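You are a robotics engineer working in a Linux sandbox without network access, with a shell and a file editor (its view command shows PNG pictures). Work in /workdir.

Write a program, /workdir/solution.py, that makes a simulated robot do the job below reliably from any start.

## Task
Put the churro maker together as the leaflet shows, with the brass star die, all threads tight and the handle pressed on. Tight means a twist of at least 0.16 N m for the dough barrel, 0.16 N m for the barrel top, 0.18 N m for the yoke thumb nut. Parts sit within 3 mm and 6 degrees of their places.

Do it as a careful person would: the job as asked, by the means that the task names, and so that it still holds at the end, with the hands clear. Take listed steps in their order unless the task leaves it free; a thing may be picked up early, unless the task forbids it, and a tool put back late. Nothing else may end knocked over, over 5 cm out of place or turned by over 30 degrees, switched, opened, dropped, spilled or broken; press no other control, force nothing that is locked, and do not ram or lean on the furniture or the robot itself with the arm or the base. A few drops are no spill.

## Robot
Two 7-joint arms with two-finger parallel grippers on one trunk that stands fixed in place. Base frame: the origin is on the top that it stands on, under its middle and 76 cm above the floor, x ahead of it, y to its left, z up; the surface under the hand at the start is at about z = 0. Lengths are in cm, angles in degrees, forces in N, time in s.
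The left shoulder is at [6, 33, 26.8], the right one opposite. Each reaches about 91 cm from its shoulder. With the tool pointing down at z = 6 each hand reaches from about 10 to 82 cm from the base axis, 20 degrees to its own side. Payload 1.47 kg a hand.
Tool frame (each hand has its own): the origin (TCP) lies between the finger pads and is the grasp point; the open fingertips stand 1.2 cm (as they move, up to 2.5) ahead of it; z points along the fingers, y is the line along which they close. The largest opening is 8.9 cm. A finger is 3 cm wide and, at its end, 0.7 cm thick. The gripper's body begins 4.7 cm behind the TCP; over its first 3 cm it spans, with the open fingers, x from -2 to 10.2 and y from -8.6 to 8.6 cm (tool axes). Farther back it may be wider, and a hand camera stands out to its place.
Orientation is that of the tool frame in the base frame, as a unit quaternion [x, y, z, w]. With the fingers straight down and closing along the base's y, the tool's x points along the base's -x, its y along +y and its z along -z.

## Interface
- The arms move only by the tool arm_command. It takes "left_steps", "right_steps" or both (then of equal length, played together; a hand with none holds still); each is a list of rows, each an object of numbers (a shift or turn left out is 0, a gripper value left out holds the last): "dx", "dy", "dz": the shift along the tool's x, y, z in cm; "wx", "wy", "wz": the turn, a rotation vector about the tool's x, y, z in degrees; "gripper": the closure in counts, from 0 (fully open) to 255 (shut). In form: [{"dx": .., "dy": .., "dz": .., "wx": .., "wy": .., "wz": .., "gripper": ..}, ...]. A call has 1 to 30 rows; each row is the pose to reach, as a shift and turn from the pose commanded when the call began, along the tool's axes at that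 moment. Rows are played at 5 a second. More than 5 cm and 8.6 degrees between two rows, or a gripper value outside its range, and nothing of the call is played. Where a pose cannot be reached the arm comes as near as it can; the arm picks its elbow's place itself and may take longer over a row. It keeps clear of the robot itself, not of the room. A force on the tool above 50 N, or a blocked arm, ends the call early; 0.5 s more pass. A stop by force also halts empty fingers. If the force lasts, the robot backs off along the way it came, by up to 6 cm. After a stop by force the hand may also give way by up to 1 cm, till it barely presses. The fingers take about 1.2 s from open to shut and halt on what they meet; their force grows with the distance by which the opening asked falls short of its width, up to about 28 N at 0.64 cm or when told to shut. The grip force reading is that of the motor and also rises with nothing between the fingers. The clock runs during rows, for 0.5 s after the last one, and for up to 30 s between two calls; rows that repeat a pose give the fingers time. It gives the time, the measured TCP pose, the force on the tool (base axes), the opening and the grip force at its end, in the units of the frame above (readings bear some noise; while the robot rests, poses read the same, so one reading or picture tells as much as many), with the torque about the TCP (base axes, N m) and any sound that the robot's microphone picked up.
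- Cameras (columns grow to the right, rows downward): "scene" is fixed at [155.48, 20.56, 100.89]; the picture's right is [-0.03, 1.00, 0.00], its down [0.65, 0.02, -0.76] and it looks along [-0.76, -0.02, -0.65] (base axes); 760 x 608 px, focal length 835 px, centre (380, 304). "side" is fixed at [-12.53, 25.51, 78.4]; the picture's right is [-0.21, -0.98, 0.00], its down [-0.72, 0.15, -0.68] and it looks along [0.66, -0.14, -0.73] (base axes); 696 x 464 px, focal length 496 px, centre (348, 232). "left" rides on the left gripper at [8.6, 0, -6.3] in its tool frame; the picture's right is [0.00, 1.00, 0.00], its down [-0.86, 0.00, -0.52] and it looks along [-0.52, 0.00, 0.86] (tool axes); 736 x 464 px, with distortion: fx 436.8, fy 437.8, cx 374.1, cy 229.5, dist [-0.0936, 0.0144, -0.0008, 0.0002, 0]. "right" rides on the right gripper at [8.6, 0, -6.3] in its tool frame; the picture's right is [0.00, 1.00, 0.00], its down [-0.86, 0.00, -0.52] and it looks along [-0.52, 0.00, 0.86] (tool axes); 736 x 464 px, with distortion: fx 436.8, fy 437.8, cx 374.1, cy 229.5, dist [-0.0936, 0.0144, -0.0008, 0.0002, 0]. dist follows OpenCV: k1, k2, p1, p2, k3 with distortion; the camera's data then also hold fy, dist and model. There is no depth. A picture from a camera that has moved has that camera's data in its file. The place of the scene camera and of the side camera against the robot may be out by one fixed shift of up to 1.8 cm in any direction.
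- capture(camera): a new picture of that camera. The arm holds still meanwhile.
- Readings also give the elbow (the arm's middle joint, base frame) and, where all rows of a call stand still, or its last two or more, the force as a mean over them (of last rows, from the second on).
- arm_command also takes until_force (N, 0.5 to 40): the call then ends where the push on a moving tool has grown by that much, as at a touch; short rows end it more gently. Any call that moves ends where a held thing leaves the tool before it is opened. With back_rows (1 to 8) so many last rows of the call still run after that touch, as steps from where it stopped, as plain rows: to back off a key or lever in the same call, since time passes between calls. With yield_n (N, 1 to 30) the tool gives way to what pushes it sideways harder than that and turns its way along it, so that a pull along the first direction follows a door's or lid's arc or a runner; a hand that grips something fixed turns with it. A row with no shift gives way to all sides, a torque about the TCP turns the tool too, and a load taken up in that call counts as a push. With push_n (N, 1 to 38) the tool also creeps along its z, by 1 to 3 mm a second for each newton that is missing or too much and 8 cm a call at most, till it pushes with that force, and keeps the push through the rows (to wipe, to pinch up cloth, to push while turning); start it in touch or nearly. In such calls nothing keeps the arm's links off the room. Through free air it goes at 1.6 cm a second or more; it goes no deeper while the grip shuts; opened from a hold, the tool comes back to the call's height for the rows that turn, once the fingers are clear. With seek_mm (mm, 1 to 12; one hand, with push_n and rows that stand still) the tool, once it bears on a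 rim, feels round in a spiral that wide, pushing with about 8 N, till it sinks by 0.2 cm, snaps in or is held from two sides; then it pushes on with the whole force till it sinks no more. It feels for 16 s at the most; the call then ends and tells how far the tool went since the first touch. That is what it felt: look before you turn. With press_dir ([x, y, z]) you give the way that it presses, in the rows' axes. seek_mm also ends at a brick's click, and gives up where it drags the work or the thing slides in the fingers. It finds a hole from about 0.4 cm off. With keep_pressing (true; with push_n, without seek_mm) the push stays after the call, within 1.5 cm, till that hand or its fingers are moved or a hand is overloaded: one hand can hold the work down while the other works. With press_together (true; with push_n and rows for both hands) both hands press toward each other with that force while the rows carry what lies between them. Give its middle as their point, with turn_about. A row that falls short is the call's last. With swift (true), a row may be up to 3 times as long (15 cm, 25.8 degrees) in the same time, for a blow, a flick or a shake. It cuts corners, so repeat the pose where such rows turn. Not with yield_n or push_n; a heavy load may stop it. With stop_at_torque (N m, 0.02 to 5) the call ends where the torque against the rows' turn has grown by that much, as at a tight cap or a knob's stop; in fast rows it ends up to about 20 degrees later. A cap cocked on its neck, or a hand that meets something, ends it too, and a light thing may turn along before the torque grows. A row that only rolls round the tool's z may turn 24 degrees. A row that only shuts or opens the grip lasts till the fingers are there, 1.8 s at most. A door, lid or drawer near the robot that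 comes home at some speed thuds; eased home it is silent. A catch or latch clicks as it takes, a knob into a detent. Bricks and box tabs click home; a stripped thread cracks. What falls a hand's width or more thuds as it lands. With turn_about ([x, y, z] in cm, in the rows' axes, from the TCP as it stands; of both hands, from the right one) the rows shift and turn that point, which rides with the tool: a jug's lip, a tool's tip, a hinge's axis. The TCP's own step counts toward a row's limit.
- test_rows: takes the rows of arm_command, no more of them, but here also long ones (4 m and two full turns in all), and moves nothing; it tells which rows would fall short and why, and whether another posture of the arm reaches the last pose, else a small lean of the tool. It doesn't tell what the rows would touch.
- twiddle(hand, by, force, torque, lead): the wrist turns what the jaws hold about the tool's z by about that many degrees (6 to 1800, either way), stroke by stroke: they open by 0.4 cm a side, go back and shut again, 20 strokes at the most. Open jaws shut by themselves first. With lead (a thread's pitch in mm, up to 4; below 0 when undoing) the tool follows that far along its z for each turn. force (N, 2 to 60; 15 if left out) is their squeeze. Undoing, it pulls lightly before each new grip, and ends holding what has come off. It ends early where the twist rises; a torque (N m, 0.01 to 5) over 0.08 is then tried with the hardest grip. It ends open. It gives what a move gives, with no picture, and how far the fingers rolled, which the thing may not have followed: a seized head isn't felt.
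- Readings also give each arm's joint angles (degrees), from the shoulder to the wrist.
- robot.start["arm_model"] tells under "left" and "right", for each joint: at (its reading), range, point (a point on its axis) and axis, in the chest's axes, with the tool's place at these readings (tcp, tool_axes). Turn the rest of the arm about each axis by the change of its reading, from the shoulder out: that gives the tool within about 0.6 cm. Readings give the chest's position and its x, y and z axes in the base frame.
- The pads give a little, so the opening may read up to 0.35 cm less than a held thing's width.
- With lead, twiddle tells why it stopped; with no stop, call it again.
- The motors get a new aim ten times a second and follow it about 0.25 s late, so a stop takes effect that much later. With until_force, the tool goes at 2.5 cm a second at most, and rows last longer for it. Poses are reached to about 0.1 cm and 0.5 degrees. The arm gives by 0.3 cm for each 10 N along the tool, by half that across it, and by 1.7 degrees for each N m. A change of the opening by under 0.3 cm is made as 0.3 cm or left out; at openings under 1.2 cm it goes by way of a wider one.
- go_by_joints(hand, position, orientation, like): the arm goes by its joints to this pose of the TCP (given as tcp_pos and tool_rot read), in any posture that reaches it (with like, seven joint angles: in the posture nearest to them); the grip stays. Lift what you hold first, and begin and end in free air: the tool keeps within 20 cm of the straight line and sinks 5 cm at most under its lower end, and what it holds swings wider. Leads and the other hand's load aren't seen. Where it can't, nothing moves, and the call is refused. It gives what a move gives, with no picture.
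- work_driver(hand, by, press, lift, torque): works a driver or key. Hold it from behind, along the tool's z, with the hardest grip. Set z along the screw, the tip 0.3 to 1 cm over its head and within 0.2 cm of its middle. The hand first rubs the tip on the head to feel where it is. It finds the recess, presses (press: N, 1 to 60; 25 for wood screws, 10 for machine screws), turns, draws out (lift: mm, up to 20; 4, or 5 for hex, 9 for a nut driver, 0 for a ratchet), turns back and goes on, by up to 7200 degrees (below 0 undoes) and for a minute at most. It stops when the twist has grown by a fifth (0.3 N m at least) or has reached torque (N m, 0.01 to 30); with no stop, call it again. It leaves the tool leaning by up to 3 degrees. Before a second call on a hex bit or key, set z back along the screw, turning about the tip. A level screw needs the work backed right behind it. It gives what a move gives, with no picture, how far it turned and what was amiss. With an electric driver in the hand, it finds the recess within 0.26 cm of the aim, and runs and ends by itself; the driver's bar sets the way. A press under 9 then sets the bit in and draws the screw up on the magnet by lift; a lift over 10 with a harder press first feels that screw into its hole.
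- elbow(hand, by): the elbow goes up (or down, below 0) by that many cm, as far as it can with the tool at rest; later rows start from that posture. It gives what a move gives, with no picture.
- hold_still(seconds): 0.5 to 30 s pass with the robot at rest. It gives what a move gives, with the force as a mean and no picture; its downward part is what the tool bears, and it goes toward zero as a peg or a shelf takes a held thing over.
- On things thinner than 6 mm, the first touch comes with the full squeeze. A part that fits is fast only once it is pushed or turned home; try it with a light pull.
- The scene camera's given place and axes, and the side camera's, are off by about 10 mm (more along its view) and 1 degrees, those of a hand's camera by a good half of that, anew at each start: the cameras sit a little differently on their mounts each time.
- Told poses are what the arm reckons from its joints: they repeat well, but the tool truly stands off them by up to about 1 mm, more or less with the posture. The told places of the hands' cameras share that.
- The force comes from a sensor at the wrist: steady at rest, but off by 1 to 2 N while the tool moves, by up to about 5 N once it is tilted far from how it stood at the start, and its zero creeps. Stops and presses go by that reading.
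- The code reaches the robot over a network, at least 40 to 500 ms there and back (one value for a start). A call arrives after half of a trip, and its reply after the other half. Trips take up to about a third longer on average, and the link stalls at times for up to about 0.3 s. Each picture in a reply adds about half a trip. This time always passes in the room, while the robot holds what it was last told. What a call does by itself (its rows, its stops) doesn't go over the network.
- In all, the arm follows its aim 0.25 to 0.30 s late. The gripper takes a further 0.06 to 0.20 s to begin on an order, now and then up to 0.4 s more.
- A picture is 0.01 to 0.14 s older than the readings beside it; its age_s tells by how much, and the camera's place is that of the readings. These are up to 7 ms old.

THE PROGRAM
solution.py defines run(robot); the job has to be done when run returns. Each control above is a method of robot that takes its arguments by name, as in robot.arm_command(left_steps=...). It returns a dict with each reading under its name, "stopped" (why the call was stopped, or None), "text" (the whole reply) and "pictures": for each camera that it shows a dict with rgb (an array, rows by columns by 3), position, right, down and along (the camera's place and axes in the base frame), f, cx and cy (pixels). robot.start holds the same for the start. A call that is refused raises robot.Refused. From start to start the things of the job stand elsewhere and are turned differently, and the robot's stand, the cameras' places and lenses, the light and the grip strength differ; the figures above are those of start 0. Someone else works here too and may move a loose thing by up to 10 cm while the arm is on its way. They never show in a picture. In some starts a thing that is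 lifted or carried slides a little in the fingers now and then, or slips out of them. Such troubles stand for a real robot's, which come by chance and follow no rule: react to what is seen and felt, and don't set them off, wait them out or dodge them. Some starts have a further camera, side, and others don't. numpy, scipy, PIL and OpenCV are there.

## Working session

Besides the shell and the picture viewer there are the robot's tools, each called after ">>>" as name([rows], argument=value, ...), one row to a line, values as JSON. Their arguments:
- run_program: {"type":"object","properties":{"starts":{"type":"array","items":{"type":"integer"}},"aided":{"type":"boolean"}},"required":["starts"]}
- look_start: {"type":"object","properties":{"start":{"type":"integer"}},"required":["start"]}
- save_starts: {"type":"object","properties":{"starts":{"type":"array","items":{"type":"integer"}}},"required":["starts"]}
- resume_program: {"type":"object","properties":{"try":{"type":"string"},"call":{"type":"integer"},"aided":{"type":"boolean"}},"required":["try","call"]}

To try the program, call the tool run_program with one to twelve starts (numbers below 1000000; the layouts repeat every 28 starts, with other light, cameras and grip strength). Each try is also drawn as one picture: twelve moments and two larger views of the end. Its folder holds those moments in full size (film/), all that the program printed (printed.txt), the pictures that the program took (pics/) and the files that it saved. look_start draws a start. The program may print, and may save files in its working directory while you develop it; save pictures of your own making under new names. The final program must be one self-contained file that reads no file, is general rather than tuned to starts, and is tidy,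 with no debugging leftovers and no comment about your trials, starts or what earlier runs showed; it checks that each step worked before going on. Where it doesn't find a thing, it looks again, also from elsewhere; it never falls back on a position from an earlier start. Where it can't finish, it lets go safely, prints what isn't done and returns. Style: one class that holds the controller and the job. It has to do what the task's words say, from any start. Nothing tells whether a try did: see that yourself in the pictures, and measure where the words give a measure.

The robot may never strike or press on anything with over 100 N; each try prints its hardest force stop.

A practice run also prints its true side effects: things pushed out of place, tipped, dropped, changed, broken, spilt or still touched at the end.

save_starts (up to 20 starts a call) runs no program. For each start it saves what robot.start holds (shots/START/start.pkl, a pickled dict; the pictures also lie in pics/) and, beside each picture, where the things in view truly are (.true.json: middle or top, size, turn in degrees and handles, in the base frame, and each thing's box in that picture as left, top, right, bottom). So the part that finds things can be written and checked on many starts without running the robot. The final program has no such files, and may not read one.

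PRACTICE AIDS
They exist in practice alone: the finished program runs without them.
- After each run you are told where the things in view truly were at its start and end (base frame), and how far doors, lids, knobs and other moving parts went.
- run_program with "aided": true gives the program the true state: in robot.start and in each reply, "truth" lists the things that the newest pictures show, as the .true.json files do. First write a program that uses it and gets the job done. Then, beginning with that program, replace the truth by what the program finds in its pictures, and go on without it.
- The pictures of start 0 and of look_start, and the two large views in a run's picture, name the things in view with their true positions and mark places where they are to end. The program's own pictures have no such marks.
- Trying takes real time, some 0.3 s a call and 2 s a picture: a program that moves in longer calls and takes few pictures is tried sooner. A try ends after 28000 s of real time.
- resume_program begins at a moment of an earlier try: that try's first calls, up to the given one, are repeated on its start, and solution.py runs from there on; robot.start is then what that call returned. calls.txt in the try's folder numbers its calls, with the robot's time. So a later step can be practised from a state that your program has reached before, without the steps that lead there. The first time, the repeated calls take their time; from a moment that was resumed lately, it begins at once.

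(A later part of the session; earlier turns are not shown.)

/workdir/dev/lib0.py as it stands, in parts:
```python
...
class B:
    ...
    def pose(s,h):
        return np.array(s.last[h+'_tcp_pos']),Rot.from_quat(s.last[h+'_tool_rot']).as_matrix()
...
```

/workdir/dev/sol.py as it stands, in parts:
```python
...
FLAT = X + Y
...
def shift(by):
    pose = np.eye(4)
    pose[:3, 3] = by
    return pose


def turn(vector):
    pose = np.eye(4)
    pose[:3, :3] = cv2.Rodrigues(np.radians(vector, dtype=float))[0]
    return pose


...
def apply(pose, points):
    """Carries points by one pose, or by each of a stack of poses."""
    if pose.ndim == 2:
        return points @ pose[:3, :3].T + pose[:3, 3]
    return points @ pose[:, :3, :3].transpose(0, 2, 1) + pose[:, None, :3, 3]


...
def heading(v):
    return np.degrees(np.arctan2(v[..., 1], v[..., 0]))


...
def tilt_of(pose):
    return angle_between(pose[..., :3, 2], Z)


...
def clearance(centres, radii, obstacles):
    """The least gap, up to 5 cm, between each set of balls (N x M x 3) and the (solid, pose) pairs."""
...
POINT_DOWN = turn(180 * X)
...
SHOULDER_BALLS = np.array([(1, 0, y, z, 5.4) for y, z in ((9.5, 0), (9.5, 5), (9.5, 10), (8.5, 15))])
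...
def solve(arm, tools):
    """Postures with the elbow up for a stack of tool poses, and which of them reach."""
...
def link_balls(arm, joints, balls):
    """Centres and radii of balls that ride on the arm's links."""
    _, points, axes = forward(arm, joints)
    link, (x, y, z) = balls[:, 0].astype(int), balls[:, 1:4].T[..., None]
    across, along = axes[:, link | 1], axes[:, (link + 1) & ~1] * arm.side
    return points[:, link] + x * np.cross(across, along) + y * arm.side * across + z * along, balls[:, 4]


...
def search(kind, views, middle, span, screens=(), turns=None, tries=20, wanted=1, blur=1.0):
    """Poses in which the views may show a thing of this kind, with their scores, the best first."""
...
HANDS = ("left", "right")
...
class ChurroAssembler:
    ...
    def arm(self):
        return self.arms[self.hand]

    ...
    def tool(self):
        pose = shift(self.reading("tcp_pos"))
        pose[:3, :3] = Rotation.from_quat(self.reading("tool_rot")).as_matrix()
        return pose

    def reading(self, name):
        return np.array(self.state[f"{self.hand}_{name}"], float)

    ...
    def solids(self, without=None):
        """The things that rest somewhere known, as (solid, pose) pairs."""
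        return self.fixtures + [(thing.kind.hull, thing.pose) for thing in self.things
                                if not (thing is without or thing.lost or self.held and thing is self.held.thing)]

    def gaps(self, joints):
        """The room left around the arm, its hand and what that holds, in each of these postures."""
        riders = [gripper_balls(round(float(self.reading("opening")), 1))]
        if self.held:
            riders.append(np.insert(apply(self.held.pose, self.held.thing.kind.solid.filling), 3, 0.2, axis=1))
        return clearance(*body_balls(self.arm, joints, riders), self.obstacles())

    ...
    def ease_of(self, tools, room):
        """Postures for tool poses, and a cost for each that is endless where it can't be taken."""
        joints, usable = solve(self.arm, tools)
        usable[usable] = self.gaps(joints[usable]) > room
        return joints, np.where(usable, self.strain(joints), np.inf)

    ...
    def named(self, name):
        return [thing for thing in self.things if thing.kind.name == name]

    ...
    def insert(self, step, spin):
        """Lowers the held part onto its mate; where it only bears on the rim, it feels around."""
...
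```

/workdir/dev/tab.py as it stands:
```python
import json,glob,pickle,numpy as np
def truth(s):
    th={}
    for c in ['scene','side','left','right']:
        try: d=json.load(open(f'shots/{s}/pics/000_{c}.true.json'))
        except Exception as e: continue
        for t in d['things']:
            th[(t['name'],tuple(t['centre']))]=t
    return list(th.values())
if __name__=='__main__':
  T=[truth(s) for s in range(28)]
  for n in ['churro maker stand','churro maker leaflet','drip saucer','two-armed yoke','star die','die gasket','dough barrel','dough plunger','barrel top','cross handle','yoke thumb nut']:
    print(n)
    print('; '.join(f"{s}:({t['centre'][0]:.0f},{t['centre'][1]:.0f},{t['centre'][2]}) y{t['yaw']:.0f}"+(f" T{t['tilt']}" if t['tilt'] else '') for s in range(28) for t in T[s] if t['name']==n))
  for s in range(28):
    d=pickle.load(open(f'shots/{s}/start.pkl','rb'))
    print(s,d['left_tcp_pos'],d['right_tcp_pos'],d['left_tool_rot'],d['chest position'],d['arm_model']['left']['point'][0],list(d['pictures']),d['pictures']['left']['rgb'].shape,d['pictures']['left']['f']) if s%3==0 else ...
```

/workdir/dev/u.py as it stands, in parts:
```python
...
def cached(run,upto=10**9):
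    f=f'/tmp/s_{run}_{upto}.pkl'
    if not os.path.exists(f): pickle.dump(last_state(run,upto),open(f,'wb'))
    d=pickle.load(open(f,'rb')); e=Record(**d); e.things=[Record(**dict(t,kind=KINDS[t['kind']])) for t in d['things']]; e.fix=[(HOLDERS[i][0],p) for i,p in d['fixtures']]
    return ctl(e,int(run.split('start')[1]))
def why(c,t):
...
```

```bash
cd /workdir; cat src/g_survey.py src/e_find.py
```

```text
    # ------------------------------------------------------------ finding the things

    def add_thing(self, name, pose, lost=False):
        self.things.append(Record(kind=KINDS[name], pose=pose, lost=lost, fitted=False, fast=False, offers=0,
                                  misses=[], troubles=dict.fromkeys(HANDS, 0)))
        return self.things[-1]

    def named(self, name):
        return [thing for thing in self.things if thing.kind.name == name]

    def circle(self, point, away):
        """Views of a point from about that far away, with the hand rolled to three sides."""
        facing = shift(point) @ turn(heading(point - self.arm.point[0]) * Z)
        rolls = np.array([-115, 0, 115]) * (1 if self.reading("joint angles")[6] * self.arm.side < 0 else -1)
        choices = np.array(list(product((0, 4, 9, 16, 24), (0, 15, 30, 45, -15, -30), (0, -30, 30))))
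        views = []
        for roll in rolls:
            tools = np.array([facing @ turn(-lean * Y) @ shift((away + more) * Z) @ POINT_DOWN @ turn((roll + off) * Z)
                              for more, lean, off in choices])
            costs = self.ease_of(tools, 1.5)[1] + abs(choices) @ [0.06, 0.02, 0.005]
            if self.travel_to_any(tools, costs) is not None:
                views.append(self.look())
        return views

    def scout(self, points, most):
        """Looks at points on the table from above till each has been seen from two places."""
        middle = points.mean(0)
        offsets = np.linspace(-0.7, 0.7, 5) * max(norm(points - middle).max(), 16)
        tools = np.array([shift([middle[0] + x, middle[1] + y, 32]) @ turn(a * Z) @ turn(-lean * Y) @ POINT_DOWN
                          for x, y, a, lean in product(offsets, offsets, range(0, 360, 40), (10, 28))])
        joints, costs = self.ease_of(tools, 2)
        eyes = (tools @ CAMERA)[:, :3, 3]
        x, y, depth = apply(inverse(tools @ CAMERA), points).transpose(2, 0, 1)
        steep = unit(eyes[:, None] - points)[..., 2]
        worth = (abs(x) < 0.75 * depth) * (y > -0.46 * depth) * (y < 0.22 * depth) * ramp(steep, 0.5, 0.85)
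        views, wanted = [], np.full(len(points), 2.0)
        while len(views) < most and (len(views) < 3 or wanted.mean() > 0.25):
            gain = np.minimum(worth, wanted) @ (1 + wanted)
            best = self.travel_to_any(tools, 0.2 * (costs + self.effort(joints)) - gain / (gain.max() + 1))
            if best is None:
                break
            views.append(self.look())
            wanted = np.maximum(wanted - worth[best], 0)
            costs[norm(eyes - eyes[best]) < 9] = np.inf
        return views

    def calibrate(self):
        """Finds how the hand's camera truly sits, by rolling it about the line of sight to the stand."""
        mount = self.mounts[self.hand] = np.eye(4)
        for away in (30, 36):
            views, poses, screens = [], [], self.solids(self.stand)
            for view in self.circle(self.stand.pose[:3, 3], away):
                found = search(self.stand.kind, [view], self.stand.pose[:3, 3], 14, tries=2, blur=1.5)
                guesses = [(pose, LEVEL) for _, pose in found + [scan(STAND, self.stand.pose, view, 3)]]
                sureness, pose = best_fit(STAND, guesses, [view], screens)
                if sureness > 0.3:
                    views.append(view)
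                    poses.append(pose)
            if len(views) > 1:
                self.move(self.stand, fit_mount(mount, views, poses, screens))
            if len(views) > 2 and score(STAND, self.stand.pose, views, self.solids(self.stand), doubt=0.1) > LIKELY:
                return views
        del self.mounts[self.hand]
        raise RuntimeError("the stand isn't found")

    def calibrate_closely(self, views, away=14):
        """Adds nearer views of the stand, which tell a shift of the camera from a turn."""
        views += self.circle(self.stand.pose[:3, 3], away)
        self.move(self.stand, refine(STAND, self.stand.pose, views, LEVEL, (12, 8, 5, 3, 2, 2, 2),
                                     self.solids(self.stand), self.mounts[self.hand]))

    def find_stand(self, overviews):
        """Goes to see each place where the fixed cameras may show the stand, and corrects their places."""
        self.stand = self.add_thing("stand", np.eye(4))
        fits = [(*fit, view) for view in overviews
                for fit in search(self.stand.kind, [view], 45 * X, 70, tries=5, blur=1.5)]
        for _, self.stand.pose, _ in sorted(fits, key=lambda fit: -fit[0]):
            with suppress(*self.mishaps):
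                views = self.calibrate()
                for _, pose, view in fits:
                    if norm((self.stand.pose - pose)[:3, 3]) < self.stand.kind.size:
                        view.told = shift((self.stand.pose - pose)[:3, 3]) @ view.told
                return views
        raise RuntimeError("the stand isn't found")

    def find_leaflet(self, overviews, views):
        fits = []
        for group in [[view] for view in overviews] + [views]:
            for sureness, pose in search(KINDS["leaflet"], group, self.stand.pose[:3, 3], 75, tries=6, blur=2)[:1]:
                pose = refine(LEAFLET, pose, views, LEVEL, (25, 18, 12, 8, 5, 3, 3, 2))
                fits.append((sureness + score(LEAFLET, pose, views, doubt=0.1), pose))
        sureness, pose = max(fits, key=lambda fit: fit[0], default=(0, None))
        if sureness > LIKELY:
            self.add_thing("leaflet", pose)
            self.unseen_height = BOARD_TOP + PLUNGER.height

    def find_holders(self, views):
        for board, (solid, place, covers), *signs in product(self.named("board"), HOLDERS, (-1, 1), (-1, 1)):
            pose = board.pose @ shift([*np.multiply(place, signs), BOARD_TOP])
            covered = any(norm((thing.pose - pose)[:2, 3]) < 0.8 for thing in self.things if thing.kind.name in covers)
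            chosen = best_views(views, pose[:3, 3], solid.radius, 4)
            if covered or best_fit(solid, [(pose, [0.1, 0.1, 0.03, 0.1, 0.1, 0.1])], chosen, self.solids())[0] > SURE:
                self.fixtures.append((solid, pose))

    def survey(self):
        """Finds the stand, the leaflet, the boards and all parts."""
        for self.hand in HANDS:
            self.glide(shift(max(36 - self.tool[2, 3], 0) * Z) @ self.tool, 3.0)
        for self.hand in HANDS[::-1]:
            self.park()
        overviews = [make_view(self.robot.capture(camera=camera)["pictures"][camera])
                     for camera in self.robot.start["pictures"] if camera not in HANDS]
        views = self.find_stand(overviews)
        middle = self.stand.pose[:3, 3]
        views += self.scout(disc(middle, 42, 6), 3)
        self.find_leaflet(overviews, views)
        for _, pose in search(KINDS["board"], views + overviews, middle, 50, tries=6, wanted=2, blur=1.5)[:2]:
            around = np.array(list(product(np.linspace(-16, 16, 7), np.linspace(-23, 23, 9), [1])))
            views += self.scout(apply(pose, around), 4)
        self.calibrate_closely(views, 21)
        for sureness, pose in search(KINDS["board"], views, middle, 50, tries=6, wanted=2)[:2]:
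            if sureness > LIKELY:
                self.add_thing("board", pose)
        for name in list(KINDS)[3:]:
            count = max(sum(step.name == name for step in STEPS), 1)
            found = search(KINDS[name], views, middle, 58, self.solids(), wanted=count)
            for sureness, pose in (found + [(0, self.stand.pose)] * count)[:count]:
                self.add_thing(name, pose, lost=sureness < 0.25)
        self.find_holders(views)
        self.unseen_height = 0.0
        for thing in self.things:
            if thing.lost:
                self.seek(thing, 60)
        self.calibrate_closely(views[:3] + views[-3:])

    def move(self, thing, pose):
        """Notes a thing's new pose; the stand, whose two ends look alike, takes along what is on it."""
        if thing is self.stand:
            pose = pose @ turn(180 * (pose[:, 0] @ thing.pose[:, 0] < 0) * Z)
            for rider in [other for other in self.things if other is not thing and self.is_on_stand(other)]:
                rider.pose = pose @ inverse(thing.pose) @ rider.pose
        thing.pose, thing.lost = pose, False

    def is_on_stand(self, thing):
        return (abs(inverse(self.stand.pose) @ thing.pose)[:2, 3] < [9, 6.5]).all() and not thing.lost

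    def is_in_sight(self, thing, views):
        """Whether enough of a thing would show in these views to tell where it is."""
        return sum(trace(thing.kind.solid, thing.pose, view, self.solids(thing)).share for view in views) > 0.3

    def refit_stand(self, views):
        """Corrects the stand's pose by the views, if they show it about where it was."""
        poses = [self.stand.pose] + [scan(STAND, self.stand.pose, view, 3)[1] for view in views[-2:]]
        sureness, pose = best_fit(STAND, [(pose, [0.3, 0.3, 0.01, 0.03, 0.03, 2]) for pose in poses], views,
                                  self.solids(self.stand))
        if sureness > LIKELY:
            self.move(self.stand, shift(pose[:3, 3] * FLAT) @ turn(heading(pose[:, 0]) * Z))
        return sureness > LIKELY

    def search_near(self, thing, views, span, tries):
        """The best fit of a thing around where it was last: on the table, or on any level of the stand."""
        kind, middle, screens = thing.kind, apply(thing.pose, thing.kind.spot), self.solids(thing)
        turns = kind.usual + kind.unusual
        found = search(kind, views, middle, span, screens, turns, tries)
        if thing is not self.stand and norm((thing.pose - self.stand.pose)[:2, 3]) < span + 5:
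            for floor in {round(apply(thing.pose, kind.solid.cloud)[:, 2].min(), 1), *STAND_FLOORS}:
                if all(sureness < SURE for sureness, _ in found):
                    raised = Record(**{**vars(kind), "floors": [floor]})
                    found += search(raised, views, self.stand.pose[:3, 3], 11, screens, turns, 2)
        return max(found, key=lambda fit: fit[0], default=(0, thing.pose))

    def seek(self, thing, span):
        """Looks for a lost thing within span of where it was last."""
        self.unseen_height = 2 * thing.kind.solid.radius
        try:
            self.glide(shift(max(self.unseen_height + 4 - self.tool[2, 3], 0) * Z) @ self.tool)
            views = self.scout(disc(thing.pose[:3, 3], span, span / 6), span // 5)
        finally:
            self.unseen_height = 0.0
        sureness, pose = self.search_near(thing, views, span, span // 2)
        if sureness > 0.25:
            self.move(thing, pose)

    def inspect(self, thing):
        """Measures a thing's pose from close by, and tells how sure it is that the thing is there."""
        solid = thing.kind.solid
        centre = apply(thing.pose, solid.centre)
        top = apply(thing.pose, solid.cloud)[:, 2].max()
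        views = self.circle(centre * FLAT + max(top - 3, centre[2]) * Z, 9 + min(solid.radius, 5))
        if norm((thing.pose - self.stand.pose)[:2, 3]) < 10:
            self.refit_stand(views)
        screens = self.solids(thing)
        guesses = [(pose, thing.kind.slack) for pose in (thing.pose, self.search_near(thing, views, 11, 3)[1])]
        sureness, pose = best_fit(solid, guesses, views, screens)
        if tilt_of(pose) < 10:
            guesses = [(levelled(pose, solid.centre), [1, 1, 0.3, 0.01, 0.01, 5]), (pose, thing.kind.slack)]
            sureness, pose = best_fit(solid, guesses, views, screens)
        thing.lost = sureness < LIKELY
        if not thing.lost:
            self.move(thing, pose)
            self.check_neighbours(thing, views)
        return sureness

    def check_neighbours(self, thing, views):
        """Follows loose things close by that no longer lie where they were."""
        for other in self.things:
            near = norm((other.pose - thing.pose)[:2, 3]) < 22
            if near and other is not thing and other.kind.slack is LOOSE and not other.fitted:
                if best_fit(other.kind.solid, [(other.pose, LEVEL)], views, self.solids(other))[0] < LIKELY:
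                    sureness, pose = self.search_near(other, views, 11, 1)
                    if sureness > 0.4:
                        self.move(other, pose)

    def locate(self, thing):
        """Finds a thing's exact pose; unless it is where it was or plainly seen, it searches ever more widely."""
        if not self.held:
            self.set_opening(FULL_OPENING)
        last, was_lost = thing.pose, thing.lost
        sureness, pose = self.inspect(thing), thing.pose
        moved = was_lost or norm(apply(pose - last, thing.kind.solid.centre)) > 1.5
        for span in (16, 35, 60):
            if sureness > (SURE if moved else LIKELY):
                break
            self.move(thing, last)
            thing.lost = moved = True
            self.seek(thing, span)
            if not thing.lost:
                sureness, pose = max((sureness, pose), (self.inspect(thing), thing.pose), key=lambda fit: fit[0])
        if sureness < LIKELY:
            raise LookupError(f"the {thing.kind.name} isn't found")
        self.move(thing, pose)

def likely_places(kind, views, middle, span):
    """Where, within span of middle, the views best show a patch of the kind's colour and size."""
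    step = kind.size / 4
    ticks = np.arange(-span - 2 * kind.size, span + 2 * kind.size, step)
    grid = np.stack(np.meshgrid(middle[0] + ticks, middle[1] + ticks, kind.floors[0]), -1)[:, :, 0]
    grid[..., 2] += np.mean([apply(rest_pose(kind.solid, rest, 0 * Z), kind.spot)[2] for rest in kind.usual])
    total, seen = np.zeros(grid.shape[:2], np.float32), np.full(grid.shape[:2], 1.0, np.float32)
    for view in views:
        shown = sees(view, grid.reshape(-1, 3)).reshape(seen.shape)
        total += shown * cv2.remap(view.colours[kind.colour], project(view, grid).astype(np.float32), None,
                                   cv2.INTER_LINEAR)
        seen += shown
    patch = cv2.GaussianBlur(total / seen, (0, 0), 2.6) - 0.9 * cv2.GaussianBlur(total / seen, (0, 0), 6)
    peaks = (patch == cv2.dilate(patch, np.ones((7, 7)))) & (patch > 3) & (norm((grid - middle)[..., :2]) < span)
    return grid[peaks][np.argsort(-patch[peaks])]


def rest_pose(solid, rest, ground):
    """The pose, turned by rest, in which the solid lies on the point ground with its centre above it."""
    centre = apply(rest, solid.centre)
    return shift(ground - [centre[0], centre[1], apply(rest, solid.cloud)[:, 2].min()]) @ rest


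def best_views(views, point, radius, count, screens=()):
    """The views that show the surroundings of a point whole, large and from above."""
    around = point + radius * np.array([0 * X, X, -X, Y, -Y])
    worth = []
    for view in views:
        sight = eye_of(view)[:3, 3] - point
        shown = sees(view, around).mean() ** 2 * sees(view, around[:1] + Z, screens)[0]
        worth.append(shown * (1 + unit(sight)[2]) * view.focal[0] / norm(sight))
    return [views[i] for i in np.argsort(worth)[::-1][:count] if worth[i] > 0.3 * max(worth)]


def fit_at(kind, views, place, turns, blur):
    """The pose, from among the turns, that best explains the views around a place."""
    solid, guesses, fits = kind.solid, [], []
    for view, rest in product(views[:2 if len(turns) < 45 else 1], turns):
        pose = rest_pose(solid, rest, kind.floors[0] * Z)
        pose = shift((place - apply(pose, kind.spot)) * FLAT) @ pose
        guesses.append(scan(solid, pose, view, 2 + 0.8 * kind.size) + (view,))
    for view in views:
        view.maps.clear()    # they take much memory
    guesses.sort(key=lambda guess: -guess[0])
    tilts = [tuple(guess[1][2, :3].round(2)) for guess in guesses]
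    for i, (_, pose, view) in enumerate(guesses):
        if i < 3 or tilts[i] not in tilts[:i]:
            pose = refine(solid, pose, [view], kind.slack, (5, 3))
            sight = eye_of(view)[:3, 3] - apply(pose, solid.centre)
            lowest = apply(pose, solid.cloud)[:, 2].min()
            pose = max((shift(sight / sight[2] * (floor - lowest)) @ pose for floor in kind.floors),
                       key=lambda slid: score(solid, slid, views, blur=2.5))
            fits.append(refine(solid, pose, views, kind.slack, (8, 5, 3)))
    return max(fits, key=lambda fit: merit(solid, fit, views, blur=1.5 * blur))


def overlaps(solid, pose, others):
    return clearance(apply(pose, solid.filling)[None], 0.0, others)[0] < -0.6


def fallen(solid, pose, others):
    """The pose in which a solid that sinks straight down first meets something."""
    poses = np.array([shift(-depth * Z) @ pose for depth in np.arange(0, 50, 0.15)])
    return poses[np.argmax(clearance(apply(poses, solid.filling), 0.0, others) < -0.02)]


def search(kind, views, middle, span, screens=(), turns=None, tries=20, wanted=1, blur=1.0):
    """Poses in which the views may show a thing of this kind, with their scores, the best first."""
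    solid, found = kind.solid, []
    for place in likely_places(kind, views, middle, span):
        taken = [(solid, pose) for sureness, pose in found if sureness > SURE]
        if len(taken) >= wanted or not tries:
            break
        chosen = best_views(views, place, solid.radius, 4, screens)
        if not chosen or clearance(place[None, None], 0.0, taken)[0] < 0.3 * kind.size:
            continue
        tries -= 1
        pose = fit_at(kind, chosen, place, turns or kind.usual, blur)
        centre = apply(pose, solid.centre)
        chosen = best_views(views, centre, solid.radius, 6)
        pose = refine(solid, pose, chosen, kind.slack, (5, 3, 2, 2), screens)
        sureness = score(solid, pose, chosen, screens, blur) * (0.5 if overlaps(solid, pose, screens) else 1)
        apart = [norm(apply(other, solid.centre) - centre) > kind.size for _, other in found]
        if all(far or sureness > fit[0] for far, fit in zip(apart, found)):
            found = [fit for far, fit in zip(apart, found) if far] + [(sureness, pose)]
    return sorted(found, key=lambda fit: -fit[0])


def best_fit(solid, guesses, views, screens=(), favour=1.05):
    """The score and pose of the best fit from (pose, slack) guesses; the first one is favoured."""
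    guesses = guesses + [(guesses[0][0] @ nudge, guesses[0][1]) for nudge in solid.nudges]
    poses = [refine(solid, pose, views, slack, (10, 6, 4, 3, 2, 2), screens) for pose, slack in guesses]
    best = max(poses, key=lambda pose: merit(solid, pose, views, screens, 1.5, 0.05) * favour ** (pose is poses[0]))
    return score(solid, best, views, screens, 1.5, 0.05), best


def fit_mount(mount, views, poses, screens):
    """Sets a camera's mount so that the stand's poses, each from one view alone, become one."""
    points = STAND.cloud[::20]
    poses = [pose @ turn(180 * (pose[:, 0] @ poses[0][:, 0] < 0) * Z) for pose in poses]
    seen = np.array([project(view, apply(pose, points)) for view, pose in zip(views, poses)])

    def placed(values):
        mount[:] = shift(values[:3]) @ turn(values[3:6])
        return shift([*values[6:8], 0]) @ turn(values[8] * Z)

    def misses(values):
        places = apply(placed(values), points)
        return np.r_[2 * values[:6], np.ravel([project(view, places) for view in views] - seen)]

    first = np.r_[np.zeros(6), poses[0][:2, 3], heading(poses[0][:, 0])]
    pose = placed(least_squares(misses, first, loss="soft_l1").x)
    return refine(STAND, pose, views, LEVEL, screens=screens, mount=mount)
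```

```bash
cd /workdir; cat src/d_vision.py; cat dev/lg.sh dev/sum.sh dev/pic.py
```

```text
# ---------------------------------------------------------------- seeing

DIRECTIONS = 8
FINE = np.float32(256)    # a view's image is kept in this many steps to the grey level
SURE, LIKELY = 0.48, 0.33    # scores of a fit


def make_view(picture, mount=None, fingers=()):
    """A picture ready for use; mount is the shared correction to a hand camera's told place."""
    told = np.eye(4)
    told[:3] = np.c_[picture["right"], picture["down"], picture["along"], picture["position"]]
    image = cv2.GaussianBlur(np.asarray(picture["rgb"], np.float32), (0, 0), 0.7)
    dist = picture.get("dist")
    return Record(image=(image * FINE).astype(np.uint16), colours=colour_maps(image), maps={},
                  size=np.array(image.shape[1::-1]), told=told, fingers=list(fingers),
                  mount=np.eye(4) if mount is None else mount,
                  focal=np.array([picture["f"], picture.get("fy") or picture["f"]]),
                  middle=np.array([picture["cx"], picture["cy"]]), dist=np.zeros(5) if dist is None else dist)


def eye_of(view):
    return view.told @ view.mount


def project(view, points):
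    """Pixels of points in the base frame; those far outside the picture land far outside, too."""
    eye = eye_of(view)
    local = (points - eye[:3, 3]) @ eye[:3, :3]
    x, y = np.clip(local[..., :2] / np.maximum(local[..., 2:], 1e-3), -1.4, 1.4).T
    k1, k2, p1, p2, k3 = view.dist
    r2 = x * x + y * y
    gain = 1 + r2 * (k1 + r2 * (k2 + r2 * k3)) + 2 * (p1 * y + p2 * x)
    return np.array([x * gain + p2 * r2, y * gain + p1 * r2]).T * view.focal + view.middle


def in_picture(view, pixels, border=4):
    return ((pixels > border) & (pixels < view.size - 1 - border)).all(-1)


def hidden(eye, points, screens):
    """Which points lie behind any of the (solid, pose) pairs."""
    behind = np.zeros(len(points), bool)
    rays, lengths = unit(points - eye), norm(points - eye)
    for solid, pose in screens:
        offset = apply(pose, solid.centre) - eye
        near = ~behind & ((rays @ offset) ** 2 > offset @ offset - solid.radius ** 2)
        if near.any():
            reach, _ = cast(solid, (eye - pose[:3, 3]) @ pose[:3, :3], rays[near] @ pose[:3, :3], 0.02)
            behind[near] = reach < lengths[near]
    return behind


def sees(view, points, screens=()):
    shown = in_picture(view, project(view, points))
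    shown[shown] = ~hidden(eye_of(view)[:3, 3], points[shown], view.fingers + list(screens))
    return shown


def colour_maps(image):
    """For each of the models' colours, how well each pixel matches it (0 to 255)."""
    hue, sat, value = cv2.split(cv2.cvtColor(cv2.blur(image, (3, 3)) / 255, cv2.COLOR_RGB2HSV))
    hue = wrap(hue)
    return np.array([(255 * match).astype(np.uint8) for match in (
        ramp(abs(hue + 150), 45, 25) * ramp(sat, 0.05, 0.2) * ramp(value, 0.05, 0.15),
        ramp(abs(hue), 15, 9) * ramp(sat, 0.4, 0.6) * ramp(value, 0.2, 0.35),
        ramp(hue + 45 * sat, 62, 70) * ramp(hue, 100, 70) * ramp(sat, 0.2, 0.35),
        ramp(sat, 0.42, 0.28) * ramp(value, 0.35, 0.6),
        ramp(sat, 0.52, 0.25) * ramp(value, 0.1, 0.3),
        ramp(abs(hue - 23), 8, 4) * ramp(sat + 0.45 * value, 0.8, 0.93),
        ramp(abs(hue - 35), 11, 7) * ramp(sat, 0.25, 0.4) * ramp(value, 0.3, 0.5),
        ramp(value, 0.5, 0.2))])


def search_maps(view, level):
    """Edge strength by direction, then the colour maps, all shrunk by the factor level."""
    if "edges" not in view.maps:
        gx, gy = (cv2.Sobel(view.image, cv2.CV_32F, *order, scale=1 / 8 / float(FINE)) for order in ((1, 0), (0, 1)))
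        xx, yy, xy = (cv2.blur(np.einsum("ijk,ijk->ij", a, b), (3, 3)) for a, b in ((gx, gx), (gy, gy), (gx, gy)))
        size = np.hypot(xx - yy, 2 * xy) + 1e-6
        strength = np.sqrt(size)
        strength = np.maximum(strength - 0.8 * cv2.blur(strength, (7, 7)), 0) / (view.image.max(2) / FINE + 40)
        strength = 255 * strength / (strength + 0.015)
        view.maps["edges"] = [
            (strength * np.maximum(((xx - yy) * np.cos(a) + 2 * xy * np.sin(a)) / size, 0) ** 2).astype(np.uint8)
            for a in np.arange(DIRECTIONS, dtype=np.float32) * 2 * np.pi / DIRECTIONS]
    if level not in view.maps:
        spread = np.ones((level | 1, level | 1), np.uint8)
        layers = [cv2.dilate(m, spread) for m in view.maps["edges"]] + list(view.colours)
        view.maps[level] = np.array([cv2.blur(m, spread.shape)[::level, ::level] for m in layers])
    return view.maps[level]


def trace(solid, pose, view, screens=(), most=400):
    """The solid's edges as the view shows them: points, pixels and the directions across them."""
    eye = eye_of(view)[:3, 3]
    local = (eye - pose[:3, 3]) @ pose[:3, :3]
    x, radius, z = solid.walls.T
    bearing = np.arctan2(local[1], local[0] - x)
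    half = np.arccos(np.minimum(radius / (np.hypot(local[0] - x, local[1]) + 1e-9), 1))
    edges = np.vstack([solid.edges] + [
        np.array([x + radius * np.cos(a), radius * np.sin(a), z, 0 * z, 0 * z, 1 + 0 * z]).T[half > 0]
        for a in (bearing - half, bearing + half)])
    edges = edges[~hidden(local, edges[:, :3], [(solid, np.eye(4))])]
    edges = edges[::len(edges) // most + 1]
    points, along = apply(pose, edges[:, :3]), edges[:, 3:] @ pose[:3, :3].T
    pixels = project(view, points)
    shown = in_picture(view, pixels) & ~hidden(eye, points, view.fingers + list(screens))
    points, along, pixels = points[shown], along[shown], pixels[shown]
    tangent = unit(project(view, points + 0.01 * along) - pixels)
    across = np.cross(unit(points - eye), along)
    return Record(points=points, pixels=pixels, normal=tangent[:, ::-1] * [-1, 1], across=unit(across),
                  weight=norm(across), share=shown.sum() / max(len(shown), 1))


def flanks(solid, pose, view, edges, by):
    """Pixels to both sides of the edges, the model's colour there, and whether they lie on it."""
    eye = eye_of(view)[:3, 3]
    sides = np.array([-by, by])[:, None, None]
    rays = unit(unit(edges.points - eye) + sides / view.focal[0] * edges.across).reshape(-1, 3)
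    reach, colour = cast(solid, (eye - pose[:3, 3]) @ pose[:3, :3], rays @ pose[:3, :3])
    on, colour = np.isfinite(reach).reshape(2, -1), colour.reshape(2, -1)
    return edges.pixels + sides * edges.normal, np.where(on, colour, colour[::-1]), on


def nearest_edges(view, edges, reach):
    """How many pixels across each model edge the picture has one, and how clear that is."""
    steps = np.arange(-reach - 1, reach + 1.01, 0.5)
    line = edges.pixels[:, None] + steps[:, None] * edges.normal[:, None]
    aside = 1.5 * edges.normal[:, None, ::-1] * [1, -1]
    strips = [cv2.remap(view.image, (line + k * aside).astype(np.float32), None, cv2.INTER_LINEAR,
                        borderMode=cv2.BORDER_REPLICATE) / FINE for k in (-1, 0, 1)]
    mean = sum(strips) / 3
    rise = norm(mean[:, 2:] - mean[:, :-2])
    before, peak, after = rise[:, :-2], rise[:, 1:-1], rise[:, 2:]
    askew = norm(strips[2] - strips[0])[:, 2:-2] / 3
    contrast = np.maximum(peak - 1.5 * askew, 0) / (mean[:, 2:-2].max(2) + 40)
    clear = (peak > before) * (peak >= after) * contrast ** 2 / (contrast ** 2 + 0.03 ** 2)
    liking = clear * contrast ** 0.25 * np.exp(-(steps[2:-2] / reach) ** 2)
    best = np.arange(len(line)), liking.argmax(1)
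    bend = np.minimum(before[best] - 2 * peak[best] + after[best], -1e-6)
    return steps[2:-2][best[1]] + np.clip((before[best] - after[best]) / bend / 4, -0.5, 0.5), clear[best]


def edge_equations(solid, pose, view, reach, screens=()):
    """Weighted equations that draw the model's edges onto the picture's.

    The columns are: shift and turn of the solid about its centre (base axes), shift and turn of the
    camera (its own axes), and the miss.
    """
    edges = trace(solid, pose, view, screens, 150 if reach > 2 else 400)
    if len(edges.points) < 8:
        return np.zeros((0, 13))
    miss, clear = nearest_edges(view, edges, reach)
    gain = ((project(view, edges.points + 0.01 * edges.across) - edges.pixels) * edges.normal).sum(1) / 0.01
    rate, eye = edges.across * gain[:, None], eye_of(view)
    weight = np.sqrt(edges.weight * clear / (1 + (miss / max(0.6, reach / 3)) ** 2)) / max(1.5, reach)
    return weight[:, None] * np.c_[
        rate, np.radians(np.cross(edges.points - apply(pose, solid.centre), rate)),
        -rate @ eye[:3, :3], -np.radians(np.cross(edges.points - eye[:3, 3], rate)) @ eye[:3, :3], miss]


def refine(solid, pose, views, slack, reaches=(8, 5, 3, 2, 2), screens=(), mount=None):
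    """Fits a pose to the views' edges, and with it a camera's mount if one is given.

    slack tells how far the pose may stray: three shifts and three turns.
    """
    prior = pose
    hold = np.diag(1 / np.r_[slack, np.full(6, 1e-4 if mount is None else 0.5)])
    for reach in reaches:
        centre = apply(pose, solid.centre)
        strayed = np.r_[centre - apply(prior, solid.centre), turn_of(pose @ inverse(prior)),
                        np.zeros(6) if mount is None else np.r_[mount[:3, 3], turn_of(mount)]]
        rows = [np.c_[hold, -hold @ strayed]]
        for view in views:
            rows.append(edge_equations(solid, pose, view, reach, screens))
            rows[-1][:, 6:12] *= view.mount is mount
        rows = np.vstack(rows)
        change = np.linalg.solve(rows[:, :12].T @ rows[:, :12], rows[:, :12].T @ rows[:, 12])
        pose = shift(centre + change[:3]) @ turn(change[3:6]) @ shift(-centre) @ pose
        if mount is not None:
            mount[:] = mount @ shift(change[6:9]) @ turn(change[9:])
    return pose


def agreement(solid, pose, view, screens=(), blur=1.0):
    """How much of the solid the view shows, and how well its edges and its colours agree there."""
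    edges = trace(solid, pose, view, screens, 200)
    if len(edges.points) < 8:
        return 0.0, 0.0, 0.0
    miss, clear = nearest_edges(view, edges, 2 * blur)
    pixels, colour, on = flanks(solid, pose, view, edges, 2.5)
    column, row = np.rint(pixels).astype(int).transpose(2, 0, 1)
    match = view.colours[colour, row, column] / 255
    rim = on[0] != on[1]
    shape = np.average(clear * np.exp(-0.5 * (miss / blur) ** 2), weights=edges.weight * (1 + 2 * rim) + 1e-9)
    tint = (match * on).sum() / max(on.sum(), 1) - 0.5 * (match * ~on * rim).sum() / max(rim.sum(), 1)
    return edges.share ** 2, shape, tint


def score(solid, pose, views, screens=(), blur=1.0, doubt=0.5):
    """How sure it is, from 0 to 1, that the views show the solid in this pose."""
    share, shape, tint = np.array([agreement(solid, pose, view, screens, blur) for view in views]).reshape(-1, 3).T
    evidence = share.sum() + doubt
    return share @ shape / evidence * (0.3 + 0.7 * ramp(share @ tint / evidence, 0, 0.25))


def merit(solid, pose, views, screens=(), blur=1.0, doubt=0.5):
    """Ranks poses of one solid: of two that agree alike, the one that explains more edges is better."""
    extent = sum(trace(solid, pose, view, screens, 9999).weight.sum() for view in views)
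    return score(solid, pose, views, screens, blur, doubt) * extent ** 0.3


def scan(solid, pose, view, reach):
    """Slides the solid level by up to reach cm: the best match, and the pose that gives it."""
    centre = apply(pose, solid.centre)
    pixel, *beside = project(view, centre + np.array([0 * X, X, Y]))
    slope = (np.array(beside) - pixel).T
    scale = np.linalg.norm(slope, 2)
    level = int(np.clip(round(scale * max(0.12, solid.radius / 25)), 1, 8))
    edges = trace(solid, pose, view, most=90)
    if edges.share < 0.3:
        return 0.0, pose
    pixels, colour, on = flanks(solid, pose, view, edges, 1.5 + level)
    rim = on[0] != on[1]
    direction = np.rint(heading(edges.normal) * DIRECTIONS / 180).astype(int) % DIRECTIONS
    shape = edges.weight * (1 + 2 * rim)
    tint = on / max(on.sum(), 1) - 0.7 * ~on * rim / max(rim.sum(), 1)
    weights = np.r_[0.7 * shape / shape.sum(), 0.3 * tint.ravel()].astype(np.float32)
    layers = np.r_[direction, DIRECTIONS + colour.ravel()][weights != 0]
    cells = np.rint(np.vstack([edges.pixels, *pixels]) / level).astype(int)[weights != 0]
    span = int(reach * scale / level) + 1
    maps = search_maps(view, level)
    low, high = cells.min(0) - span, cells.max(0) + span + 1
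    before, after = np.maximum(-low, 0), np.maximum(high - maps.shape[:0:-1], 0)
    patch = np.pad(maps[:, low[1] + before[1]:high[1], low[0] + before[0]:high[0]],
                   [(0, 0), (before[1], after[1]), (before[0], after[0])], constant_values=40)
    column, row = (cells - cells.min(0)).T
    windows = sliding_window_view(patch, (2 * span + 1,) * 2, axis=(1, 2))[layers, row, column]
    match = np.einsum("i,ijk->jk", weights[weights != 0], windows) / 255
    offset = (np.array(np.unravel_index(match.argmax(), match.shape))[::-1] - span) * level
    return match.max(), shift(np.r_[np.linalg.lstsq(slope, offset)[0], 0]) @ pose

#!/bin/bash
# lg.sh run from to [c]: compact log between call numbers; c = with calls
awk -v a=$2 -v b=$3 -v c=$4 '{ if (match($0,/^ *[#@][0-9]+/)) {n=substr($1,2)+0}; if (n>=a && n<=b && (c || $1!~/^#/) && $0!~/capture|^ S|^  *0\./) print }' /workdir/runs/$1/log.txt | sed -E 's/ +/ /g; s/\[ /[/g; s/ \]/]/g; s/\(left hand\)|\(right hand\)//; s/ q\[[^]]*\]//; s/ \[\]$//; s/([^0-9])0\./\1./g; s/ t[0-9]+ / /; s/stopped in//' | cut -c1-150 | sed -E "s/ at\[[^]]*\]//; s/ tilt.0 / /; s/ ttilt0//; s/refit_held/held/" | grep -vE "do_step|recover|reach_for|in place" | uniq -f1
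#!/bin/bash
for d in /workdir/runs/$1*; do echo -n "${d##*start}: "; awk '{ if (match($0,/^ *[#@][0-9]+/)) n=substr($1,2)+0 } /^Trying|^Giving|^Traceback|REFUSED/{ s=$0; sub(/Trying again: (the )?/,"",s); sub(/ out of the fingers/,"",s); sub(/Not fitted.*/,"",s); if (s!=l) printf "%d %s ",n,substr(s,1,60); else printf "+ "; l=s } /heard/{ s=$0; sub(/.*heard: /,"",s); printf "(%d %s) ",n,substr(s,1,5) } /put_down:/{printf "%d down ",n} /LOST/&&!/^ S/{printf "%d LOST ",n} /insert: False/{printf "%d NOINS ",n} /screw: False/{printf "%d NOSCREW ",n} /press_on/{printf "%d press ",n}' $d/log.txt; echo; done
from u import *
# pic.py RUN W cols n n n [-c x0,y0,x1,y1]
a=sys.argv[1:]; crop=None
if '-c' in a: i=a.index('-c'); crop=list(map(int,a[i+1].split(','))); a=a[:i]
run,W,cols,N=a[0],int(a[1]),int(a[2]),list(map(int,a[3:])); n=0; ims=[]
for f in sorted(glob.glob(f'runs/{run}/rec*.pkl')):
    for name,k,o in pickle.load(open(f,'rb')):
        if name=='state': continue
        n+=k.get('n0',0) if name=='start' else 1
        if name=='capture' and N and n>=N[0]:
            N.pop(0); im=np.ascontiguousarray(unpack(o)['pictures'][k['camera']]['rgb'][...,::-1])
            if crop: im=im[crop[1]:crop[3],crop[0]:crop[2]]
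            ims.append(label(cv2.resize(im,(W,W*im.shape[0]//im.shape[1]),interpolation=cv2.INTER_CUBIC),str(n)))
    if not N: break
tiles(ims,cols)
```

```bash
cd /workdir; dev/sum.sh 022; echo; dev/lg.sh 022_start166 505 560; grep -m3 -n "^ S" runs/022_start166/log.txt | cut -c1-900
```

```text
144: 94 down 398 down (671 snap) 673 press 
145: 285 star die slipped. 397 down (411 thud,) 411 barrel slipped. (412 thud) 419 LOST 426 LOST 437 LOST 469 LOST 469 Giving up: the barrel isn't found.  
149: 92 there is no clear way. + 450 down 539 down 560 down (698 snap) 700 press 
152: (610 snap) 612 press 
156: 107 fingers didn't get the yoke. + 144 down 189 fingers met something on the way to the thumb nut. + + + 254 down 542 down 633 down 654 down (795 snap) 797 press 
157: 209 down 229 down 418 down 439 down (641 snap) 644 press 
161: 90 fingers didn't get the yoke. + + + + 159 fingers met something on the way to the yoke. + 186 fingers didn't get the yoke. + + + + + + 272 Giving up: the yoke didn't get into its place.  
162: 321   #321 REFUSED go_by_joints it found no way there; nothing m 328 down 440 down 632 down (667 snap) 669 press 
163: (60 thud) 60 drip saucer slipped. 141 thumb nut slipped. 425 down 446 down 623 handle can't be gripped where it seems to lie. + + + + + + + + + + + + + 727 Giving up: the handle didn't get into its place.  
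164: 390 down 476 down 497 down (633 snap) 635 press 
165: 98 yoke has turned in the fingers. 105 down 513 down 534 down (740 snap) 742 press 
166: 229 down 423 down 443 down 514 LOST 521 LOST 536 LOST 561 LOST 561 Giving up: the plunger isn't found.  

@506 screw: True [.72]
@513 inspect: =.81 barrel tilt.2 rel[-.05 -.06 7.73] err[-.06 .05 .03] [.75 .1 .19 .61 .77 .81]
@513 plan: left cost4.33 lean45/45 g[-.27 -1.01 12.55] [48.3 36.04 .]
@514 inspect: =.00 plunger tilt.1 err[-.05 .03 .07] LOST [-1. . .]
@521 seek: 16 plunger tilt.2 err[-.06 -.02 .16] [.64]
@521 inspect: =.00 plunger tilt.2 err[-.06 -.02 .16] LOST [-1. . .]
@536 seek: 35 plunger tilt.1 err[-.07 .06 -.13] [.56]
@536 inspect: =.00 plunger tilt.1 err[-.07 .06 -.13] LOST [-1. . .]
48: S stand at[49.89  7.5   4.35] tilt0.1 rel[ 0.  0. -0.] err[-0.01  0.1  -0.05] ttilt0 
49: S leaflet at[28.29 31.49 13.46] tilt60.0 err[ 1.79 -0.91  0.16] ttilt0 
50: S board at[ 37.51 -16.99   0.39] tilt0.1 err[ 0.01  0.11 -0.81] ttilt0 
```

```bash
cd /workdir; cat > /tmp/a.py <<'E'
import sys; sys.path.insert(0,'/workdir/dev')
from u import *
c=cached('022_start163',623)
for t in c.things: print(t.kind.name, t.pose[:3,3], round(float(tilt_of(t.pose))), round(float(heading(t.pose[:,0]))), t.lost, t.fitted)
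why(c,c.named('handle')[0])
E
python3 /tmp/a.py; dev/lg.sh 022_start145 395 425
```

```text
stand [49.76 31.67  0.  ] 0 69 False False
leaflet [32.15 58.32  0.61] 60 46 False False
board [31.67 15.55 -0.07] 0 53 False False
board [62.91 57.16 -0.04] 0 53 False False
gasket [49.79 31.67  9.05] 0 40 False True
barrel top [49.76 31.7  17.7 ] 0 144 False True
drip saucer [49.73 31.62  1.8 ] 0 -51 False True
star die [49.75 31.6   6.15] 0 100 False True
plain die [43.48 12.94  0.98] 0 0 False False
handle [79.34 64.64  0.04] 0 101 False False
thumb nut [51.9  37.42  7.6 ] 0 145 False True
thumb nut [47.59 25.85  7.6 ] 0 99 False True
plunger [49.84 31.7   9.55] 0 -50 False True
yoke [49.77 31.71  6.6 ] 0 69 False True
barrel [49.75 31.7   7.7 ] 0 -156 False True
handle [-0.19  0.98  0.    0.   -0.    1.   79.34 64.64  0.04]
  left inf alone inf
  right inf alone inf
@397 put_down: [.37]
@397 plan: left cost.06 lean0/0 g[. -. 8.01] seat
@404 inspect: =.76 barrel err[-.1 .05 .03] [.61 .76 .76 .8]
@404 plan: left cost.06 lean0/0 g[. . 11.01] seat
Trying again: the barrel slipped out of the fingers.
@419 inspect: =.15 barrel err[-79.42 30.81 78.77] ttilt94 LOST [.08 .15]Traceback (most recent call last):
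  File "/tmp/a.py", line 5, in <module>
    why(c,c.named('handle')[0])
    ~~~^^^^^^^^^^^^^^^^^^^^^^^^
  File "/workdir/dev/u.py", line 102, in why
    c.hand='left'; print('  spots',np.array(c.free_spots(t)).round().tolist())
                                            ~~~~~~~~~~~~^^^
TypeError: ChurroAssembler.free_spots() missing 1 required positional argument: 'count'
```

```bash
cd /workdir; sed -i 's/c.free_spots(t))/c.free_spots(t,3))/' dev/u.py; cat > /tmp/a.py <<'E'
import sys; sys.path.insert(0,'/workdir/dev')
from u import *
c=cached('022_start166',513)
print(c.hand, c.reading('joint angles'), c.tool[:3,3])
for t in c.things: print(t.kind.name, t.pose[:3,3], round(float(tilt_of(t.pose))), round(float(heading(t.pose[:,0]))), t.lost, t.fitted)
thing=c.named('plunger')[0]
solid = thing.kind.solid
centre = apply(thing.pose, solid.centre)
top = apply(thing.pose, solid.cloud)[:, 2].max()
point,away=centre * FLAT + max(top - 3, centre[2]) * Z, 9 + min(solid.radius, 5)
for c.hand in HANDS:
  facing = shift(point) @ turn(heading(point - c.arm.point[0]) * Z)
  choices = np.array(list(product((0, 4, 9, 16, 24), (0, 15, 30, 45, -15, -30), (0, -30, 30))))
  for roll in (-115,0,115):
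    tools = np.array([facing @ turn(-lean * Y) @ shift((away + more) * Z) @ POINT_DOWN @ turn((roll + off) * Z) for more, lean, off in choices])
    j,ok=solve(c.arm,tools); g=c.gaps(j); sg=clearance(*link_balls(c.arm, j, SHOULDER_BALLS), c.solids())
    print(c.hand,roll,ok.sum(),(ok&(g>1.5)).sum(), sg[ok&(g>1.5)].max(initial=-9), np.isfinite(c.ease_of(tools,1.5)[1]).sum())
why(c,thing)
E
python3 /tmp/a.py; ls runs/022_start166 | head -30; grep -E "^ *#5(0[5-9]|1[0-9])" runs/022_start166/log.txt | cut -c1-200
```

```text
left [  27.9    5.6    2.4   98.8   -0.3   75.7 -114.9] [49.85  7.49 29.73]
stand [49.8   7.54  0.  ] 0 59 False False
leaflet [34.61 27.49  0.63] 60 58 False False
board [ 37.51 -16.99  -0.06] 0 57 False False
board [65.68 26.66 -0.05] 0 57 False False
gasket [49.85  7.42  9.05] 0 29 False True
barrel top [69.09 23.84  0.94] 1 0 False False
drip saucer [49.81  7.45  1.8 ] 0 -16 False True
star die [49.8   7.41  6.15] 0 29 False True
plain die [ 49.46 -18.76   1.04] 1 0 False False
handle [65.47 36.28  0.94] 1 126 False False
thumb nut [53.05 12.82  7.6 ] 0 44 False True
thumb nut [46.6   2.23  7.6 ] 0 -46 False True
plunger [69.55 43.64  0.07] 0 0 False False
yoke [49.84  7.46  6.6 ] 0 59 False True
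barrel [49.83  7.46  7.7 ] 0 -46 False True
left -115 48 48 -1.5188314744263316 0
left 0 48 48 -1.5160853279574455 0
left 115 48 48 -1.5231297459399373 0
right -115 12 0 -9.0 0
right 0 12 0 -9.0 0
right 115 12 1 3.6136618529826414 1
plunger [ 1.    0.   -0.    0.   -0.    1.   69.55 43.64  0.07]
  left 2.1
  right inf alone inf
  spots [[57.0, 26.0, 1.0], [48.0, 36.0, 0.0], [41.0, -12.0, 1.0]]
calls.txt
film
film.png
log.txt
pics
printed.txt
rec00.pkl
rec01.pkl
rec02.pkl
rec03.pkl
rec04.pkl
solution.py
  #505 arm l t1084 p[49.94,7.45,18.83] q[27,10,4,112,-1,59,37] F[-0.1,0.5,-0.4] Tz-0.01 w5.88/0.1 
  #506 arm l t1086 p[49.78,7.42,24.48] q[27,7,4,106,-1,68,37] F[0.0,0.6,-0.8] Tz-0.01 w5.88/0.0 
  #507 arm l t1088 p[49.8,7.41,24.49] q[27,7,4,106,-1,68,37] F[0.1,0.5,-0.7] Tz-0.01 w8.88/0.1 
  #508 go_ l t1090 p[49.87,7.48,29.73] q[30,5,1,99,0,75,115] F[0.1,0.6,-0.5] Tz-0.01 w8.88/0.1 
  #509 capture left
  #510 go_ l t1094 p[49.86,7.49,29.65] q[24,6,6,99,0,76,0] F[0.1,0.1,-0.2] Tz-0.01 w8.88/0.1 
  #511 capture left
  #512 go_ l t1098 p[49.85,7.49,29.73] q[28,6,2,99,0,76,-115] F[-0.2,0.4,-0.6] Tz-0.01 w8.88/0.1 
  #513 capture left
  #514 arm l t1107 p[49.86,7.48,29.72] q[28,6,2,99,0,76,-115] F[-0.2,0.3,-0.4] Tz-0.01 w8.88/0.0 
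  #515 arm l t1108 p[49.86,7.48,29.72] q[28,6,2,99,0,76,-115] F[0.2,0.6,-0.4] Tz-0.01 w8.88/0.1 
  #516 go_ l t1114 p[58.38,32.41,32.0] q[14,25,-4,70,-20,103,128] F[0.2,0.4,0.0] Tz0.01 w8.88/0.0 
  #517 capture left
  #518 go_ l t1116 p[69.61,32.44,31.96] q[11,33,-1,61,-28,87,92] F[0.4,0.1,-0.4] Tz0.01 w8.88/0.1 
  #519 capture left
```

```bash
cd /workdir; cat > /tmp/a.py <<'E'
import sys,re; sys.path.insert(0,'/workdir/dev')
from u import *
for d in sorted(glob.glob('runs/022*')):
    run=d.split('/')[1]
    l=[x for x in open(d+'/log.txt') if x.startswith(' S leaflet')]
    if not l: continue
    err=np.array(re.search(r'err\[([^\]]*)\]',l[0]).group(1).split(),float)
    c=cached(run,70); L=c.named('leaflet')[0]
    print(run, int(run.split('start')[1])%28, L.pose[:3,3], round(float(heading(L.pose[:,0]))), apply(turn(-heading(L.pose[:,0])*Z),err))
E
python3 /tmp/a.py; ls runs/022_start156/film; grep -n "blocked" runs/022_start156/log.txt | cut -c1-220
```

```text
022_start144 4 [28.82 55.86  0.62] 56 [ 0.01 -2.08  0.15]
022_start145 5 [39.7  53.56  0.64] 42 [ 0.07 -2.1   0.17]
022_start149 9 [37.19 46.96  0.62] 46 [-0.2  -2.3   0.15]
022_start152 12 [29.45  3.56  0.62] 78 [ 0.08 -2.06  0.15]
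022_start156 16 [38.54 26.94  0.62] 46 [ 0.31 -2.08  0.15]
022_start157 17 [41.09 41.75  0.61] 41 [-0.36 -1.66  0.15]
022_start161 21 [33.06 52.09  0.64] 57 [ 0.17 -2.11  0.17]
022_start162 22 [27.55  4.95  0.62] 78 [-0.03 -2.11  0.16]
022_start163 23 [32.15 58.32  0.61] 46 [ 0.47 -2.16  0.14]
022_start164 24 [31.51 52.4   0.63] 51 [ 0.08 -2.19  0.16]
022_start165 25 [31.71 15.96  0.62] 80 [ 0.55 -2.19  0.15]
022_start166 26 [34.61 27.49  0.63] 58 [ 0.19 -2.    0.16]
00_0s.png
01_55s.png
02_106s.png
03_178s.png
04_259s.png
05_410s.png
06_569s.png
07_828s.png
08_971s.png
09_1212s.png
10_1414s.png
11_1660s.png
```

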